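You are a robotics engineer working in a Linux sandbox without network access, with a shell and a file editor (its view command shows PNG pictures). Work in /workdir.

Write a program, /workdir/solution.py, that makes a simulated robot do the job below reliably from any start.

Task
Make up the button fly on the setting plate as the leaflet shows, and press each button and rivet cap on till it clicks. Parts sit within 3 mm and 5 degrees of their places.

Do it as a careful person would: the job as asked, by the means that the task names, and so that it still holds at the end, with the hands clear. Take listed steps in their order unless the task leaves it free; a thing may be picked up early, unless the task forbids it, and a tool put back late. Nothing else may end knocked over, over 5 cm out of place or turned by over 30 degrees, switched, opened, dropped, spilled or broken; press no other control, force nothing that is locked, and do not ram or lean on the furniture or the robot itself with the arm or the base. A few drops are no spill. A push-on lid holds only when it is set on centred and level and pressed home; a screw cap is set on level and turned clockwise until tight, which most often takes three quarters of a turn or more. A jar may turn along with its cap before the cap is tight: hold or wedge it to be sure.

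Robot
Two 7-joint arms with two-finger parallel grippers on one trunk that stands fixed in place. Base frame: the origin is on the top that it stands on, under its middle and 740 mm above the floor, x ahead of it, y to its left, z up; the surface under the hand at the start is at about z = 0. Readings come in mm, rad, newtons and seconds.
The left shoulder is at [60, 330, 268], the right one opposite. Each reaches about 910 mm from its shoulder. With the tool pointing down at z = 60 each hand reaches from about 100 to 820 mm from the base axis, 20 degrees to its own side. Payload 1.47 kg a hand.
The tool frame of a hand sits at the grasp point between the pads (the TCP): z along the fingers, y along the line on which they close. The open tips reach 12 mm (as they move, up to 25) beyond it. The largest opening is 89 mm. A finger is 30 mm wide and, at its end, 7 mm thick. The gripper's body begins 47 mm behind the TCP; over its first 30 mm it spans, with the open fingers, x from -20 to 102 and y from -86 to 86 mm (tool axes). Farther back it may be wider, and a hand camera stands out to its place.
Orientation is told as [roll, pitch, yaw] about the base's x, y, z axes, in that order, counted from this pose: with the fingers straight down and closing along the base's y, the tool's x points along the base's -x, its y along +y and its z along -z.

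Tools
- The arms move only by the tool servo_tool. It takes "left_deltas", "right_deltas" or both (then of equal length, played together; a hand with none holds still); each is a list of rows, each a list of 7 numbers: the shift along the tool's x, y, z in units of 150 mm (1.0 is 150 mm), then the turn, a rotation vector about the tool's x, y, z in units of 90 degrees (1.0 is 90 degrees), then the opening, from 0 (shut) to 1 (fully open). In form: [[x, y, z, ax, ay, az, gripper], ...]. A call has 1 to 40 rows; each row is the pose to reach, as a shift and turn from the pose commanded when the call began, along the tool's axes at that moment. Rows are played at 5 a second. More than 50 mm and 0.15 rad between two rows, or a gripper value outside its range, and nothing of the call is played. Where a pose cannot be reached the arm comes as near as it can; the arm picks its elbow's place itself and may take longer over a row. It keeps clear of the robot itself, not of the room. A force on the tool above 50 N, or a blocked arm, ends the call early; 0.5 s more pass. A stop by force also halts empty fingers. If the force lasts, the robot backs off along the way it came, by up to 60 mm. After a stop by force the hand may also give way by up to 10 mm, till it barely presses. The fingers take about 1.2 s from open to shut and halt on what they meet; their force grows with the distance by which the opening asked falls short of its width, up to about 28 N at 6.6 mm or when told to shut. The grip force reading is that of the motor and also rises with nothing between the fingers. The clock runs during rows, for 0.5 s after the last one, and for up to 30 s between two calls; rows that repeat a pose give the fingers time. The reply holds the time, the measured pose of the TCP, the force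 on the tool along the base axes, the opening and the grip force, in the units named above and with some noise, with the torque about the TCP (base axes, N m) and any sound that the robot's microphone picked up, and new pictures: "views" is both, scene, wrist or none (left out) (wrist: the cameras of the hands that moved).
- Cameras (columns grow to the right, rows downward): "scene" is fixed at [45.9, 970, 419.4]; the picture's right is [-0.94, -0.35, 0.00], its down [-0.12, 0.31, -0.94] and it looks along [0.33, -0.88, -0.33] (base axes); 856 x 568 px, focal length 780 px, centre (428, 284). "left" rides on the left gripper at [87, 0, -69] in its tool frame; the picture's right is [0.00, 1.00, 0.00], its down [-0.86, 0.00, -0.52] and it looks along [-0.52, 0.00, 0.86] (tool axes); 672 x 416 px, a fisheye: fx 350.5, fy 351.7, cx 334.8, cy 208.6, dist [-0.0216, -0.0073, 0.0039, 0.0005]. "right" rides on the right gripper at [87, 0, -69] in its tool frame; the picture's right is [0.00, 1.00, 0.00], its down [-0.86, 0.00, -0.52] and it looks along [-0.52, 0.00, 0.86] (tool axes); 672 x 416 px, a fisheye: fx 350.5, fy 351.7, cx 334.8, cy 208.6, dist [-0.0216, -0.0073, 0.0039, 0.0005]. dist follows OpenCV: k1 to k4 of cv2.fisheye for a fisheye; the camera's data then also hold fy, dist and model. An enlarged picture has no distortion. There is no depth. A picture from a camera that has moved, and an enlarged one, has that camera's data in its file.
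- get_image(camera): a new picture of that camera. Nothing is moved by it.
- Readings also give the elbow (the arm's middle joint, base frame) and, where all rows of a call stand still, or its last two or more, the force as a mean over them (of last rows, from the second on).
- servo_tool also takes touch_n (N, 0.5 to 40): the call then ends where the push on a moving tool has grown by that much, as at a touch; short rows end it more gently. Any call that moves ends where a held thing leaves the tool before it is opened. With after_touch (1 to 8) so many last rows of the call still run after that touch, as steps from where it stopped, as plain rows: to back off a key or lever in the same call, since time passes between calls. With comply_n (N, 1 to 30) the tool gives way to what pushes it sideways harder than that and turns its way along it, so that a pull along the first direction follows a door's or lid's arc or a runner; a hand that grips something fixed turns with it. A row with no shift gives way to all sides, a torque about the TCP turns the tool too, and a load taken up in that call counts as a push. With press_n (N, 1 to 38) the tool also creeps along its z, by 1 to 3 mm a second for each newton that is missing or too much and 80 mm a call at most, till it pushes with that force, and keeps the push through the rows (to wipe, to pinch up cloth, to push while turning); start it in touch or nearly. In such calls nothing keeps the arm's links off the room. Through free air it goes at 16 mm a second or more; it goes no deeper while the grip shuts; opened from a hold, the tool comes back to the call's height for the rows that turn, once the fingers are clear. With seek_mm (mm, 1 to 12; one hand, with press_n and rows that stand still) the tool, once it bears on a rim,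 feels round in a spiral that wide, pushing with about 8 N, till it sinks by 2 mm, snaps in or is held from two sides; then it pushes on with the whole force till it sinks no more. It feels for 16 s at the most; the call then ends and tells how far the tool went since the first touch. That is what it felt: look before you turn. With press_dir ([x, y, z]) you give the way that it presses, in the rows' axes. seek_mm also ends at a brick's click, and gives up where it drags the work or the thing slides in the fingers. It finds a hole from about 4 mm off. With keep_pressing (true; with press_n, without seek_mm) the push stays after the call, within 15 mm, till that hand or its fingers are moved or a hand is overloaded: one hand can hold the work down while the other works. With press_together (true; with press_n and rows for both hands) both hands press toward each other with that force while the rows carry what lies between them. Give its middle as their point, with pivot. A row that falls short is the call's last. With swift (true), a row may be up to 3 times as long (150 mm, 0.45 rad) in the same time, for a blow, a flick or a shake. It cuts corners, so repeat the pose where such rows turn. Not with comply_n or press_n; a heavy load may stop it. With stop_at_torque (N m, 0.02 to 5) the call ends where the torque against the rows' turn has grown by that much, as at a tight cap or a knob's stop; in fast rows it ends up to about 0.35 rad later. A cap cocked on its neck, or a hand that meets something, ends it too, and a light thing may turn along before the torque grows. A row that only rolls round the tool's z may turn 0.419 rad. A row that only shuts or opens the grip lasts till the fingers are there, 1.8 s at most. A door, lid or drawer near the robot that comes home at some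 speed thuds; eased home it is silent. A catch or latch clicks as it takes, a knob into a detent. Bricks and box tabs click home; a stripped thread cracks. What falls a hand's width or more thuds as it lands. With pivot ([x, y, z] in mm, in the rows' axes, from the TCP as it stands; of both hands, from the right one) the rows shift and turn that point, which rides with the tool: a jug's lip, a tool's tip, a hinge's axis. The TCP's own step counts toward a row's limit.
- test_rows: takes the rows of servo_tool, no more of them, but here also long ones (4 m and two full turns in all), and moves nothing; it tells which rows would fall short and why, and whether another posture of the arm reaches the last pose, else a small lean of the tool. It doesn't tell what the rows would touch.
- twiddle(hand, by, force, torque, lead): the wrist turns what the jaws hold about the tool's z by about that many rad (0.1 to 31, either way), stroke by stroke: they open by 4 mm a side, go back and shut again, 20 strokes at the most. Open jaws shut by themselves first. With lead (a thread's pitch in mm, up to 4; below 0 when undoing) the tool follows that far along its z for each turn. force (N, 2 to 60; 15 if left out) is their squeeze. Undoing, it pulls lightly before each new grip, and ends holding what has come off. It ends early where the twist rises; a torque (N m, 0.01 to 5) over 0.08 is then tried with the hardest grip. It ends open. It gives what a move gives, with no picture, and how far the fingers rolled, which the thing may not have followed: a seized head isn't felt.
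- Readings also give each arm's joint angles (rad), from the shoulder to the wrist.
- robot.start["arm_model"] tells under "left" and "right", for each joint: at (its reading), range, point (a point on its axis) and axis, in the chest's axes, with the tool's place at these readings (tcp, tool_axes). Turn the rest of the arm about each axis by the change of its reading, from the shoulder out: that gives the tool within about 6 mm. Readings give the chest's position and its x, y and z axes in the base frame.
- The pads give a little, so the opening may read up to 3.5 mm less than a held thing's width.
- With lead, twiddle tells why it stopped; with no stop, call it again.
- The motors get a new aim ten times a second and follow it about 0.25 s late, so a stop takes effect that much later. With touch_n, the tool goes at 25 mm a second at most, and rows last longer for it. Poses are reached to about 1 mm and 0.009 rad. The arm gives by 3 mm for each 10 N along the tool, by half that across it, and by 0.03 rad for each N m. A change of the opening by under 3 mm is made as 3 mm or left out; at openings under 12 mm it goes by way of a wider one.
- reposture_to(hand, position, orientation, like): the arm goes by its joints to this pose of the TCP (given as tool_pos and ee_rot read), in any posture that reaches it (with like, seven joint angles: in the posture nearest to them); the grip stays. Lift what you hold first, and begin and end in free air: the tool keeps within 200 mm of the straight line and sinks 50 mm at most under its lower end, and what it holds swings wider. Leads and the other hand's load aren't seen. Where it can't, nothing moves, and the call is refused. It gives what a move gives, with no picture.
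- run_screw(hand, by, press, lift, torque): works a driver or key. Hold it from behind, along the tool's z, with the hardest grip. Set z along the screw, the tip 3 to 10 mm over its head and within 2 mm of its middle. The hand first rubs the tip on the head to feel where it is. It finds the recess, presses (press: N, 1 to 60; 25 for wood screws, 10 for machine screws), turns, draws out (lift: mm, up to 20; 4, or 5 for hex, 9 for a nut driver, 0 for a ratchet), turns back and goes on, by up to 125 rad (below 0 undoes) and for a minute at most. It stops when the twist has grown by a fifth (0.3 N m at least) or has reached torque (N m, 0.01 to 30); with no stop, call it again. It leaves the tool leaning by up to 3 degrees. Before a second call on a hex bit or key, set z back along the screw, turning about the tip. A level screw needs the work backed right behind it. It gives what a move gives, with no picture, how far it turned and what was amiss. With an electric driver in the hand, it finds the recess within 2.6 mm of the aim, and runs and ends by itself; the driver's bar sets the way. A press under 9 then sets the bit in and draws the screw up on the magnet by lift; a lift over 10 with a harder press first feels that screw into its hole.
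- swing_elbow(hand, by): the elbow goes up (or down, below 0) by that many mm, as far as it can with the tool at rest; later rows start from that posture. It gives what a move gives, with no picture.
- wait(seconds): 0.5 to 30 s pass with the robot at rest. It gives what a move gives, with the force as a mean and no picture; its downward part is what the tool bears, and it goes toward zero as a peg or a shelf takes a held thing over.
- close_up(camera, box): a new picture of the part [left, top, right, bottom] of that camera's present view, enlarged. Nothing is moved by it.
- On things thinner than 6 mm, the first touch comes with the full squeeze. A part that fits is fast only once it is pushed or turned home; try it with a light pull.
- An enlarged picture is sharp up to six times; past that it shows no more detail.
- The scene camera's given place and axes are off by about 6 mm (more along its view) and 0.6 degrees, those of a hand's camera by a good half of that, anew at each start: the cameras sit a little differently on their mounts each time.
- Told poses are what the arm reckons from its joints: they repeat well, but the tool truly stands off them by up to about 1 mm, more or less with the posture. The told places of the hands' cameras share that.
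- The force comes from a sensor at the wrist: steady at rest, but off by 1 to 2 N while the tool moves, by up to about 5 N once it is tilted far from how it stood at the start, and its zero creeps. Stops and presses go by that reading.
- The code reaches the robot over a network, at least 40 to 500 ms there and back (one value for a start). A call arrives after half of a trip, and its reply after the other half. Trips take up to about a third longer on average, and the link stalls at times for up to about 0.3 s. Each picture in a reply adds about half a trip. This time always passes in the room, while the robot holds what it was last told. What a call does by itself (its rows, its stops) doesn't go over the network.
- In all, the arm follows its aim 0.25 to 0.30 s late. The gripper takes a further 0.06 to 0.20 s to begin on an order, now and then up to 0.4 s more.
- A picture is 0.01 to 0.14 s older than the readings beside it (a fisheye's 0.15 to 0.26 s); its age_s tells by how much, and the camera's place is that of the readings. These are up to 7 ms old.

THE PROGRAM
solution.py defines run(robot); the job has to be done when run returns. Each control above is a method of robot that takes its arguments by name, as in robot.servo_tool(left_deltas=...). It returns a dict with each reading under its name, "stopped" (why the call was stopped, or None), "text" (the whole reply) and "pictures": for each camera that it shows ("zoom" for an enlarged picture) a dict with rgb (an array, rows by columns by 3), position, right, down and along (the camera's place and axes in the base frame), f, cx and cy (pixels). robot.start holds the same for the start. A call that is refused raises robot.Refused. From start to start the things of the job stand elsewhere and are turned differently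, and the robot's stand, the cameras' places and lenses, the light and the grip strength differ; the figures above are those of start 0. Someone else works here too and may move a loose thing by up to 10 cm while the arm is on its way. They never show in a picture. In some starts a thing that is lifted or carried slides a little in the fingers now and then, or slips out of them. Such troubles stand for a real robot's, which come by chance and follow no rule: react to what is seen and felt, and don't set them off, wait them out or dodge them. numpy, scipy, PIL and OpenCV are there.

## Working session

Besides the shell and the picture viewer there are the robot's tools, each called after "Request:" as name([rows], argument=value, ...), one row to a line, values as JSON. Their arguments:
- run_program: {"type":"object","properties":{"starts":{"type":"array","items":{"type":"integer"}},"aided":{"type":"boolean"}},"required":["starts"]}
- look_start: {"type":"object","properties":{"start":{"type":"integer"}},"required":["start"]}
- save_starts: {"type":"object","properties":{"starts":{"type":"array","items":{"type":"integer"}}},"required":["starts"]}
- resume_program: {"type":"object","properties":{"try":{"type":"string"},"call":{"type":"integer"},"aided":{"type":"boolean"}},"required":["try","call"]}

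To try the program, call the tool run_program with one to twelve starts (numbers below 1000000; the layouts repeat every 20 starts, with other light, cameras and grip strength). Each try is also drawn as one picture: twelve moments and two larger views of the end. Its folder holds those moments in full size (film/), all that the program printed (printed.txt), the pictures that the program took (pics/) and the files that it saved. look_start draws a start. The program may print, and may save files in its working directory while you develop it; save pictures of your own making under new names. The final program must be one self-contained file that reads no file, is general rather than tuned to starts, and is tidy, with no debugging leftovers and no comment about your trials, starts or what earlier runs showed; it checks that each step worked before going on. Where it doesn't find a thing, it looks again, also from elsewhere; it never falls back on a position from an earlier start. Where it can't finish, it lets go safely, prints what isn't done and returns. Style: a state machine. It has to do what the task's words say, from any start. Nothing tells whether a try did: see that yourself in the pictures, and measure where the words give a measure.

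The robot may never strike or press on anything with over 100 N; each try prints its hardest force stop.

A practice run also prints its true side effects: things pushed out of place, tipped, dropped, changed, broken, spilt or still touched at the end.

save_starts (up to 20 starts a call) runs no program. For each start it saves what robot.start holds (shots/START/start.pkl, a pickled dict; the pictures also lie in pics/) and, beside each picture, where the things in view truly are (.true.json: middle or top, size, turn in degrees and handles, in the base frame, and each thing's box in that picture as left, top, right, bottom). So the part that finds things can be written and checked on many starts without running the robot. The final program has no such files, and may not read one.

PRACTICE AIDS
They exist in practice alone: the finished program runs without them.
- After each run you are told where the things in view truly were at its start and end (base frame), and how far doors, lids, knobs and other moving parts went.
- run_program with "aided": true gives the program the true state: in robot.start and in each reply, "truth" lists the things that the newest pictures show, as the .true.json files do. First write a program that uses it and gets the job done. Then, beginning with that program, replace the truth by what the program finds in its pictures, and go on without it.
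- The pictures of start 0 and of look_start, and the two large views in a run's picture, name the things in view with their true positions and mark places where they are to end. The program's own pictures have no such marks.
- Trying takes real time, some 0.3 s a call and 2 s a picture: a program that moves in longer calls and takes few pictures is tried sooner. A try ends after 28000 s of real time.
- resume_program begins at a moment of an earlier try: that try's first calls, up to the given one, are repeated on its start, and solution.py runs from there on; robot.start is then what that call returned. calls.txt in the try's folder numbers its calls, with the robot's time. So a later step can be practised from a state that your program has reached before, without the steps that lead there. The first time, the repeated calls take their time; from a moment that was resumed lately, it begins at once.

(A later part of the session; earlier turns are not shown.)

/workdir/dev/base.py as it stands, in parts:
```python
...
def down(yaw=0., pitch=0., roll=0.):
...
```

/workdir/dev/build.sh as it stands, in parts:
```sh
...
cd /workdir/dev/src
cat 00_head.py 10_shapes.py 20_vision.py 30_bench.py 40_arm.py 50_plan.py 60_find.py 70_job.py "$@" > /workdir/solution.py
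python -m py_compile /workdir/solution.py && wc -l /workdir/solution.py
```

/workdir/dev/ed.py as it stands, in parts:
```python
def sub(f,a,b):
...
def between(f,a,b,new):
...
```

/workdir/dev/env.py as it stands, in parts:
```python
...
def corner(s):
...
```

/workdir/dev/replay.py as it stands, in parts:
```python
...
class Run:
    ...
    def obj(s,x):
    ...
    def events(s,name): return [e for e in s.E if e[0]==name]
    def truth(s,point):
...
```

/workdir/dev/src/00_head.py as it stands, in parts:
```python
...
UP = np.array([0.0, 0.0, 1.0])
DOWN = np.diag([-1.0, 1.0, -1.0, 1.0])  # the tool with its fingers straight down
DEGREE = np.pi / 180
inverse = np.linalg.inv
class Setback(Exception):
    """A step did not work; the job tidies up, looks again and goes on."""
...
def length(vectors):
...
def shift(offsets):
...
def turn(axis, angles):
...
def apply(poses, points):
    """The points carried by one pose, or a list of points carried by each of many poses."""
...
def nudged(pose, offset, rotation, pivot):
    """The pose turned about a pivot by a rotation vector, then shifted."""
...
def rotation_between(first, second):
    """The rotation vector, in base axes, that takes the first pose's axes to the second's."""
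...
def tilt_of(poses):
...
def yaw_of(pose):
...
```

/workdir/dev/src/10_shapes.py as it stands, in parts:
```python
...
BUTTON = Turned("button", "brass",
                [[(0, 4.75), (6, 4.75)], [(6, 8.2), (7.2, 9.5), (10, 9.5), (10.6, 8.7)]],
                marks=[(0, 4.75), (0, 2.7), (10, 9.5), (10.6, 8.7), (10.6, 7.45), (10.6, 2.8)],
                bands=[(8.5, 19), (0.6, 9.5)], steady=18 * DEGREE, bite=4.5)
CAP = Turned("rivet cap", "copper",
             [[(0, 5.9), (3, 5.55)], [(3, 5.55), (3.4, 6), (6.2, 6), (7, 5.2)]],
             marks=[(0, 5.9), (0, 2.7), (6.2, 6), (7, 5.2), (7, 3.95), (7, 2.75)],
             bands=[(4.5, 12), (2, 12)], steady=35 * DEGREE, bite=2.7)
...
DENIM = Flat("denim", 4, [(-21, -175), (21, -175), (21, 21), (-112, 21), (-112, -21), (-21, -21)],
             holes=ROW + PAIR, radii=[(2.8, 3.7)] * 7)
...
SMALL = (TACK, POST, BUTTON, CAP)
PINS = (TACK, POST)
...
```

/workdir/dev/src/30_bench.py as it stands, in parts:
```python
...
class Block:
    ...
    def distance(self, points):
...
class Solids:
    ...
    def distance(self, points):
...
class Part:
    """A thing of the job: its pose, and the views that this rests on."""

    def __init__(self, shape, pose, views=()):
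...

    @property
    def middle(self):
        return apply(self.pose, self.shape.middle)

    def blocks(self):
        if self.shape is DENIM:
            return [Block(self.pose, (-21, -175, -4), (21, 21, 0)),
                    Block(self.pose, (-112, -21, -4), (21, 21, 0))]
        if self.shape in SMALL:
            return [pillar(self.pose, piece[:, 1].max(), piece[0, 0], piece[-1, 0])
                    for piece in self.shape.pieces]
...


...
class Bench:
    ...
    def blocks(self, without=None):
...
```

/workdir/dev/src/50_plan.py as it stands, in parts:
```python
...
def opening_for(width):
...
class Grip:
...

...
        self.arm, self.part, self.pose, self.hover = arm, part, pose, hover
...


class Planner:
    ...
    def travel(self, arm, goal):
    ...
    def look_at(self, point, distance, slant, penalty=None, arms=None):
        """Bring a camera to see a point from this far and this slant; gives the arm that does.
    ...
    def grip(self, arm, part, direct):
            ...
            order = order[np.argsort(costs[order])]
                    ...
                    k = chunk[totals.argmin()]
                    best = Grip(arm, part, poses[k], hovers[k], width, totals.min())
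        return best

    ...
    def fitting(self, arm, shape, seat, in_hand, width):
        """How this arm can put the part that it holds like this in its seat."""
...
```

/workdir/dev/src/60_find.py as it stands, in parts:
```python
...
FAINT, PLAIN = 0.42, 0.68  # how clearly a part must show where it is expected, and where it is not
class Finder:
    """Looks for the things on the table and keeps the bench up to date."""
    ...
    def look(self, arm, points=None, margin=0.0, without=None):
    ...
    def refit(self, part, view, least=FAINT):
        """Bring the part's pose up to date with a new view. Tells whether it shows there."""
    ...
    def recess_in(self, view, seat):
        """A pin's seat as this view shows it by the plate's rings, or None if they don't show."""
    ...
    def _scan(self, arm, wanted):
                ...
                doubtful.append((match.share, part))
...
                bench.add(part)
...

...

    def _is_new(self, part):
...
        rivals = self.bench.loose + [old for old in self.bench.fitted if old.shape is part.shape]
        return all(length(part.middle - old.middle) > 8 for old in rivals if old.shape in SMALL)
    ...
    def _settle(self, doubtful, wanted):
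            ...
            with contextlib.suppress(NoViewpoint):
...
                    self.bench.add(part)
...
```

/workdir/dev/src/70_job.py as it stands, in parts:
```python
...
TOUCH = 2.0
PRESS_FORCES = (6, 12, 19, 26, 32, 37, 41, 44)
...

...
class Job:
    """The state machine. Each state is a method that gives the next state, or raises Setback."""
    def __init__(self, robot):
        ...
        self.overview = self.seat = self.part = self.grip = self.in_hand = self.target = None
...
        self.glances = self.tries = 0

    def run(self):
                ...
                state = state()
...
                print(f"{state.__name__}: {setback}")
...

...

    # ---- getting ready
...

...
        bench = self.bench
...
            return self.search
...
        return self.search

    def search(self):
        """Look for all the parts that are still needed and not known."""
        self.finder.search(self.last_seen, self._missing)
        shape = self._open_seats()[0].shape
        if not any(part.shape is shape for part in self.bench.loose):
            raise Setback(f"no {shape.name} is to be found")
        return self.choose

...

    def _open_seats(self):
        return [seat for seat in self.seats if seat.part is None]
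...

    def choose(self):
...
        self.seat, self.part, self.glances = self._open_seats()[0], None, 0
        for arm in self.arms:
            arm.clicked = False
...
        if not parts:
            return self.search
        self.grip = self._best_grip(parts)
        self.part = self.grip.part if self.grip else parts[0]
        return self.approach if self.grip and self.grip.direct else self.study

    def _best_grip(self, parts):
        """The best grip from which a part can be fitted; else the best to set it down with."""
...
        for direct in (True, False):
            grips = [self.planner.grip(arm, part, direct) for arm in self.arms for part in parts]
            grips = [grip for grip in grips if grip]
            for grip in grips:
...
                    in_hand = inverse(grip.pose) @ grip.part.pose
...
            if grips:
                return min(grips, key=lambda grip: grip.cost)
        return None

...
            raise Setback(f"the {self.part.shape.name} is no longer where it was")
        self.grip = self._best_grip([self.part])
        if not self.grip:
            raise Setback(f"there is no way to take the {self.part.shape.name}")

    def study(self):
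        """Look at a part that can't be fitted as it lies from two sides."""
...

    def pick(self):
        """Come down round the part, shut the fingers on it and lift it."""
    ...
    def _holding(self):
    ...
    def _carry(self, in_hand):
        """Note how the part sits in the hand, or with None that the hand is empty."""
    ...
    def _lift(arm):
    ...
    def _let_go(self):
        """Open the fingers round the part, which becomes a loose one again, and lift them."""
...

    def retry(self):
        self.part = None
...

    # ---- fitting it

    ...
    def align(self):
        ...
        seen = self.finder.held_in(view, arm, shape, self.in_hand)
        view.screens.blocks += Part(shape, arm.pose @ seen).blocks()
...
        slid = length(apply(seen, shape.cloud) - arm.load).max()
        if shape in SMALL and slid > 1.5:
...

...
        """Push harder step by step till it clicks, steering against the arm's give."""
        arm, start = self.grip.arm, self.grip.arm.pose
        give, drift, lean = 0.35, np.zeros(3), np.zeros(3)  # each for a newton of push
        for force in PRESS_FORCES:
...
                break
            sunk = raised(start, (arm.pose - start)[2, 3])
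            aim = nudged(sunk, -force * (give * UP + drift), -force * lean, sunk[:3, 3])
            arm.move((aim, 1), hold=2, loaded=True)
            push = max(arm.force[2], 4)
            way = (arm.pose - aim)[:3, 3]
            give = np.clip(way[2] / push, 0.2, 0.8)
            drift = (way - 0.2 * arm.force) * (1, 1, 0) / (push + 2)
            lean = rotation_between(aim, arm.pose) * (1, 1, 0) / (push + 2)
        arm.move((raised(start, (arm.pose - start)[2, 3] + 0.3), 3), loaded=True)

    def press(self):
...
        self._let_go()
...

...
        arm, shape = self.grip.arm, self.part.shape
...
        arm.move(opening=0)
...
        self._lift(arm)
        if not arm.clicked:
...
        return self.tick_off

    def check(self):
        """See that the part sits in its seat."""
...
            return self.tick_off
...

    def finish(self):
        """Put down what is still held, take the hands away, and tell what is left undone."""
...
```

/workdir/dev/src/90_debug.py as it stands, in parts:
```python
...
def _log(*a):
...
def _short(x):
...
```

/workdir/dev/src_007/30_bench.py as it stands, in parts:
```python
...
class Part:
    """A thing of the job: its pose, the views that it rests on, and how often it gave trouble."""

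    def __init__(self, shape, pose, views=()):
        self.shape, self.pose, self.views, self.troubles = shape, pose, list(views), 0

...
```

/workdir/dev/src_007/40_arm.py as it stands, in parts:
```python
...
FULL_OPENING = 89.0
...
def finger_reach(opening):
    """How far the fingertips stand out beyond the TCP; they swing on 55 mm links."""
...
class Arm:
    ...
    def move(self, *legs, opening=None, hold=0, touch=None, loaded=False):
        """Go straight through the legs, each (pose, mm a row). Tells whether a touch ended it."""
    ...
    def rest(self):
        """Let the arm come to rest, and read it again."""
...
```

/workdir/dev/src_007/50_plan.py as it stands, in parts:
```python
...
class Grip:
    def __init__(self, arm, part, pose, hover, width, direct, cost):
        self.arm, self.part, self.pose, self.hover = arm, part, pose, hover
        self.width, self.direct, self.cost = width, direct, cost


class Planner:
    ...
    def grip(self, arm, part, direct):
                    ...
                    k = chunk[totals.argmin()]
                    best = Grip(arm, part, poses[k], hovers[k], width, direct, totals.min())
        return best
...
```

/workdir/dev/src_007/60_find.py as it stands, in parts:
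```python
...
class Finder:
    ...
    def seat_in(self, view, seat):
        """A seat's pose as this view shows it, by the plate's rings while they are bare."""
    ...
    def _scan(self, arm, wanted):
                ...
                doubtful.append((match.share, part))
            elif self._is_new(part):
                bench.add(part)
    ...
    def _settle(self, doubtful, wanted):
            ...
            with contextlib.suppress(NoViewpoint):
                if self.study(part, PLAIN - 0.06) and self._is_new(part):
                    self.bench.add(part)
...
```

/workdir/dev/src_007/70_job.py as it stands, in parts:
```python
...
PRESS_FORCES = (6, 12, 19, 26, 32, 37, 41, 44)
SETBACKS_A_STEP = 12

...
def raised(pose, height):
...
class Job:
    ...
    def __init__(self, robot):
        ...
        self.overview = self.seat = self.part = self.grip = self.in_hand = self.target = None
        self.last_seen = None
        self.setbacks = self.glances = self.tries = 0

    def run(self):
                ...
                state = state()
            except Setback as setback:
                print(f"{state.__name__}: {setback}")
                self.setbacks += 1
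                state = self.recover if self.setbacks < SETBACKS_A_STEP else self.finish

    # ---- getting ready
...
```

```bash
cd /workdir/dev; cat > e2.py <<'E'
from ed import *
f='70_job.py'
sub(f,'''SETBACKS_A_STEP = 12''','''PRESS_TRAVEL = 3.2  # further down, the fingertips would bear on the denim
SETBACKS_A_STEP = 12''')
sub(f,'''            except Setback as setback:
                print(f"{state.__name__}: {setback}")''','''            except (Setback, ValueError, IndexError, TypeError, cv2.error) as setback:
                print(f"{state.__name__}: {setback}")''')
between(f,'    def search(self):','    def _open_seats','''    def inspect(self):
        """While the plate is bare, see which recesses hold a pin and put the records right."""
        bench = self.bench
        seats = [seat for seat in self.seats if seat.shape in PINS and (seat.part or seat is self.seat)]
        if not seats or any(part.shape is DENIM for part in bench.fitted):
            return self.search
        places = np.array([(bench.plate.pose @ seat.place)[:3, 3] for seat in seats])
        arm = self.planner.look_at((places.min(axis=0) + places.max(axis=0)) / 2, 210, 25 * DEGREE)
        for seat, place, filled in zip(seats, places, self.finder.inspect(arm, seats)):
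            if filled and not seat.part:
                bench.loose = [part for part in bench.loose if length(part.pose[:3, 3] - place) > 8]
                self._fill(seat)
            elif filled is False and seat.part:
                print(f"inspect: a {seat.shape.name} has left its recess")
                bench.fitted.remove(seat.part)
                bench.loose.append(seat.part)
                seat.part = None
        return self.search

    def search(self):
        """Look for all the parts that are still needed and not known."""
        self.finder.search(self.last_seen, self._missing)
        shape = self._open_seats()[0].shape
        if not any(part.shape is shape for part in self.bench.loose):
            raise Setback(f"no {shape.name} is to be found")
        return self.choose

    def _fill(self, seat):
        seat.part = Part(seat.shape, self.bench.plate.pose @ seat.place)
        self.bench.fitted.append(seat.part)

''')
between(f,'    def choose(self):','    def pick(self):','''    def choose(self):
        """Choose the part for the next seat, the arm and the grip. What lies in the way is first."""
        self.seat, self.part, self.glances = self._open_seats()[0], None, 0
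        for arm in self.arms:
            arm.clicked = False
        work = Solids(Part(DENIM, raised(self.bench.plate.pose, 9)).blocks())
        parts = ([part for part in self.bench.loose
                  if part.shape in SMALL and work.distance(part.middle) < part.shape.radius + 3]
                 or [part for part in self.bench.loose if part.shape is self.seat.shape])
        if not parts:
            return self.search
        self.grip = self._best_grip(parts)
        self.part = self.grip.part if self.grip else parts[0]
        return self.approach if self.grip and self.grip.direct else self.study

    def _best_grip(self, parts):
        """The best grip from which a part can be fitted; else the best to set it down with."""
        shape, seat = self.seat.shape, self.bench.plate.pose @ self.seat.place
        for direct in (True, False):
            grips = [self.planner.grip(arm, part, direct) for arm in self.arms for part in parts]
            grips = [grip for grip in grips if grip]
            for grip in grips:
                if direct and grip.part.shape is shape:
                    in_hand = inverse(grip.pose) @ grip.part.pose
                    cost = self.planner.fitting(grip.arm, shape, seat, in_hand, grip.width)[0]
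                    grip.direct, grip.cost = np.isfinite(cost), grip.cost + min(cost, 30)
                grip.cost += 4 * grip.arm.parked
            if grips:
                return min(grips, key=lambda grip: grip.cost)
        return None

    def _regrip(self, shows):
        """Choose the grip again, now that the part has been looked at."""
        if not shows:
            raise Setback(f"the {self.part.shape.name} is no longer where it was")
        self.grip = self._best_grip([self.part])
        if not self.grip:
            raise Setback(f"there is no way to take the {self.part.shape.name}")

    def study(self):
        """Look at a part that can't be fitted as it lies from two sides."""
        self._regrip(self.finder.study(self.part))
        return self.approach

    def approach(self):
        """Hover over the part, look at it again, and settle the grip."""
        grip, part, arm, shape = self.grip, self.part, self.grip.arm, self.part.shape
        self.planner.travel(arm, grip.hover)
        arm.move(opening=opening_for(grip.width), hold=2)
        view = self.finder.look(arm, apply(part.pose, shape.cloud), 12, without=part)
        self._regrip(self.finder.refit(part, view))
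        self.glances += 1
        if part.shape is not shape:
            return self.retry
        change = inverse(grip.hover) @ self.grip.hover
        if self.grip.arm is arm and length(change[:3, 3]) < 15 and np.trace(change) > 3.9:
            return self.pick
        if self.glances > 2:
            self.planner.travel(self.grip.arm, self.grip.hover)
            return self.pick
        return self.approach

''')
sub('50_plan.py','''    def __init__(self, arm, part, pose, hover, width, direct, cost):
        self.arm, self.part, self.pose, self.hover = arm, part, pose, hover
        self.width, self.direct, self.cost = width, direct, cost
''','''    """A way to take a part; it is direct if the part can be fitted without setting it down."""

    def __init__(self, arm, part, pose, hover, width, cost):
        self.arm, self.part, self.pose, self.hover = arm, part, pose, hover
        self.width, self.cost, self.direct = width, cost, False
''')
sub('50_plan.py','width, direct, totals.min())','width, totals.min())')
between(f,'    def retry(self):','    # ---- fitting it','''    def retry(self):
        self.part = None
        return self._unless_spent(self.inspect)

''')
sub(f,'''                self.setbacks += 1
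                state = self.recover if self.setbacks < SETBACKS_A_STEP else self.finish
''','''                state = self._unless_spent(self.recover)

    def _unless_spent(self, state):
        """Count a setback against the seat in work, and go on unless there were too many."""
        self.setbacks[self.seat] += 1
        return state if self.setbacks[self.seat] < SETBACKS_A_SEAT else self.finish
''')
sub(f,'SETBACKS_A_STEP = 12','SETBACKS_A_SEAT = 14')
sub(f,'''        self.last_seen = None
        self.setbacks = self.glances = self.tries = 0''','''        self.last_seen, self.setbacks = None, collections.Counter()
        self.glances = self.tries = 0''')
sub(f,'''        view.screens.blocks += Part(shape, arm.pose @ seen).blocks()
        self.target = self.finder.seat_in(view, self.seat)
''','''        view.screens.blocks += Part(shape, arm.pose @ seen).blocks()
        recess = self.finder.recess_in(view, self.seat) if shape in PINS else None
        self.target = self.target if recess is None else recess
''')
between(f,'    def press(self):','    def finish(self):','''    def _push(self):
        """Push harder step by step till it clicks, steering against the arm's give."""
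        arm, start = self.grip.arm, self.grip.arm.pose
        give, drift, lean = 0.35, np.zeros(3), np.zeros(3)  # each for a newton of push
        for force in PRESS_FORCES:
            if arm.clicked or (start - arm.pose)[2, 3] > PRESS_TRAVEL:
                break
            sunk = raised(start, (arm.pose - start)[2, 3])
            aim = nudged(sunk, -force * (give * UP + drift), -force * lean, sunk[:3, 3])
            arm.move((aim, 1), hold=2, loaded=True)
            push = max(arm.force[2], 4)
            way = (arm.pose - aim)[:3, 3]
            give = np.clip(way[2] / push, 0.2, 0.8)
            drift = (way - 0.2 * arm.force) * (1, 1, 0) / (push + 2)
            lean = rotation_between(aim, arm.pose) * (1, 1, 0) / (push + 2)
        arm.move((raised(start, (arm.pose - start)[2, 3] + 0.3), 3), loaded=True)

    def press(self):
        """Press the button or cap home as it is held."""
        self._push()
        self._let_go()
        return self.tick_off if self.grip.arm.clicked else self.press_on_top

    def press_on_top(self):
        """Press with the shut fingertips, for a part that slides between the pads."""
        arm, shape = self.grip.arm, self.part.shape
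        top = (shift(self.target[:3, 3] + (shape.height + finger_reach(0)) * UP)
               @ turn("z", yaw_of(arm.aim @ DOWN)) @ DOWN)
        arm.move(opening=0)
        if arm.move((raised(top, 7), 4), (raised(top, -1.5), 0.5), touch=TOUCH):
            self._push()
        self._lift(arm)
        if not arm.clicked:
            raise Setback(f"the {shape.name} did not click")
        return self.tick_off

    def check(self):
        """See that the part sits in its seat."""
        if self.finder.inspect(self.grip.arm, [self.seat], self.part)[0]:
            return self.tick_off
        print(f"check: the {self.part.shape.name} does not sit right")
        return self.retry

    def tick_off(self):
        self.bench.loose.remove(self.part)
        self._fill(self.seat)
        self.part, seats = None, self._open_seats()
        if not seats:
            return self.finish
        return self.inspect if seats[0].shape is DENIM else self.choose

    # ---- when something went wrong, and the end

    def recover(self):
        """Lift the hands clear, and forget what is no longer sure."""
        for arm in self.arms:
            arm.rest()
        fast = self.part and self.part.shape in (BUTTON, CAP) and any(a.clicked for a in self.arms)
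        if self.in_hand is not None:
            if fast:
                self._let_go()
            elif self._holding():
                self._lift(self.grip.arm)
                return self.set_down
            else:
                self._carry(None)
                self.last_seen = (self.last_seen + self.grip.arm.pose[:3, 3]) / 2
        for arm in self.arms:
            if arm.width > arm.opening + 1:
                arm.move(opening=min(arm.width + 8, FULL_OPENING))
            self._lift(arm)
        if fast:
            return self.tick_off
        if self.part in self.bench.loose:
            self.bench.loose.remove(self.part)
            self.last_seen = self.part.middle
        self.part = None
        return self.survey if self.uncalibrated else self.inspect

''')
sub('60_find.py','''    def _is_new(self, part):
''','''    def _is_new(self, part):
        """Whether a small part is none of those that are known."""
''')
sub('60_find.py','elif self._is_new(part):','elif part.shape in wanted() and self._is_new(part):')
sub('60_find.py','if self.study(part, PLAIN - 0.06) and self._is_new(part):','if self.study(part, PLAIN - 0.06) and part.shape in wanted() and self._is_new(part):')
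sub('30_bench.py','''its pose, the views that it rests on, and how often it gave trouble."""''','''its pose, and the views that this rests on."""''')
sub('30_bench.py','self.shape, self.pose, self.views, self.troubles = shape, pose, list(views), 0','self.shape, self.pose, self.views = shape, pose, list(views)')
E
python e2.py && cat > src/92_right.py <<'E'
# dev: only stand up the fallen parts
def choose(self):
    _log('CHOOSE-TILTED')
    self.part, self.glances = None, 0
    todo = [p for p in self.bench.loose if p.shape in SMALL and (tilt_of(p.pose) > 0.1 or not p.views)]
    if not todo: return self.finish
    part = todo[-1]; self.seat = next(s for s in self.seats if s.shape is part.shape)
    self.part = part
    if not part.views:
        self._regrip(self.finder.study(part))
        if tilt_of(part.pose) < 0.1: print('stood', part.shape.name)
        return self.choose
    print('tilted', _short(part))
    return self.study
Job.choose = choose
def carry(self): return self.set_down
def inspect(self): return self.search
Job.carry = carry; Job.inspect = inspect; SETBACKS_A_SEAT = 6
E
./build.sh 90_debug.py 92_right.py
cat > t_reid.py <<'E'
exec(open('/workdir/dev/replay.py').read())
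for d in sys.argv[1:]:
    r=Run(d); true=corner(r.start)+(-6,-73,-12)
    for e in r.events('refit')[:22]:
        part,v=r.obj(e[1])[:2]
        if part.shape not in SMALL: continue
        part.views=[r.view(n) for n in part.vn]; b=r.bench(e); F=Finder(b,None); m0=b.mat.pose; t0=time.time(); ok=F.refit(part,v)
        t,dist=r.truth(part.middle)
        print(v.n,ok,part.shape.name,part.middle-t['centre'],round(tilt_of(part.pose)/DEGREE),t['tilt'],'%.1fs'%(time.time()-t0),*(('mat',m0[:3,3]-true,b.mat.pose[:3,3]-true) if m0 is not b.mat.pose else ()))
E
python t_reid.py 007_start1 007_start7
```

```text
1979 /workdir/solution.py
44 True tack [-1.7  -0.77  0.  ] 0 0 1.0s
45 True tack [29.74 17.84  0.8 ] 103 0 2.1s
46 False tack [-29.26  63.09  12.08] 103 0 0.7s
47 True tack [-20.71   6.67  -7.7 ] 87 0 1.2s
54 True tack [-0.57  0.56 -0.  ] 0 0 1.2s
56 True tack [-38.45 100.02  -1.  ] 0 0 0.4s
59 True tack [-0.39  0.16  0.  ] 0 0 0.6s
62 True tack [-0.34  0.37  0.  ] 0 0 0.6s
65 True tack [-1.54 -0.29  0.  ] 0 0 0.6s
68 True tack [-0.87  0.35 -0.27] 1 0 1.7s
71 True rivet post [-0.49  0.19 -0.  ] 0 0 2.6s
73 True rivet post [64.96 23.88 14.  ] 0 0 0.9s
76 True rivet post [-0.73  0.28 -0.  ] 0 0 2.0s
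85 True button [-0.73  0.28  0.3 ] 0 0 3.1s
87 True button [-0.83  0.35  0.3 ] 0 0 1.3s
89 True button [-0.8   0.25  0.3 ] 0 0 1.0s
91 True button [-0.85  0.15  0.3 ] 0 0 1.0s
93 True button [-1.14  0.2   0.22] 1 0 2.2s
95 True rivet cap [-0.68  0.15 -0.5 ] 0 0 1.5s mat [0.66 3.72 0.  ] [0.65 0.66 0.  ]
98 True rivet cap [-0.56  0.03 -0.5 ] 0 0 1.6s mat [0.66 3.72 0.  ] [0.64 0.34 0.  ]
41 True tack [ 23.67 -21.87   6.  ] 101 0 1.3s mat [-0.93  0.93  0.  ] [-0.77  0.93  0.  ]
42 False tack [79.02 12.61 23.78] 78 0 0.5s
43 False tack [79.07 77.45 23.82] 77 0 0.7s
44 True tack [ 69.97 -26.02  -7.  ] 3 0 2.1s
51 True tack [-0.13  0.5   0.  ] 0 0 0.6s
55 True tack [-0.47  0.49  0.  ] 0 0 0.6s
58 True tack [ 0.08  0.22 -0.  ] 0 0 1.6s
78 False tack [ 41.94 -22.44  -0.2 ] 120 0 1.2s mat [-0.12  0.69  0.  ] [-0.12  1.55  0.  ]
79 True tack [-31.72  69.64  12.8 ] 92 0 0.7s
80 False tack [80.4  38.77 22.39] 98 0 0.7s
81 True tack [-31.46  69.5   12.9 ] 91 0 0.7s
100 False tack [ 71.19 -26.38  -7.09] 89 0 2.4s mat [-0.31  3.09  0.  ] [-0.31  1.02  0.  ]
101 True tack [-179.74  122.56  -11.48] 106 0 1.7s mat [-0.19  4.13  0.  ] [-0.19  2.25  0.  ]
102 False tack [-121.06  121.95  -21.63] 121 0 2.0s
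103 True tack [-24.52  17.39   9.65] 78 0 2.5s
119 False tack [ 60.29 -27.5   -6.22] 82 0 2.5s mat [-1.69  0.96  0.  ] [-0.64  0.78  0.  ]
120 False tack [ 14.31 -28.81   2.75] 79 0 2.0s mat [-0.65  0.77  0.  ] [-0.65  0.86  0.  ]
121 True tack [-63.81   8.31  -1.75] 119 0 1.4s mat [-0.65  0.85  0.  ] [-0.65  0.59  0.  ]
122 False tack [-89.82 286.7  -17.15] 66 0 0.7s
129 True tack [0.13 0.16 0.  ] 0 0 0.7s
133 True tack [32.87 60.67 -1.  ] 0 0 0.4s
136 True tack [32.54 58.31 -1.  ] 0 0 0.4s
```

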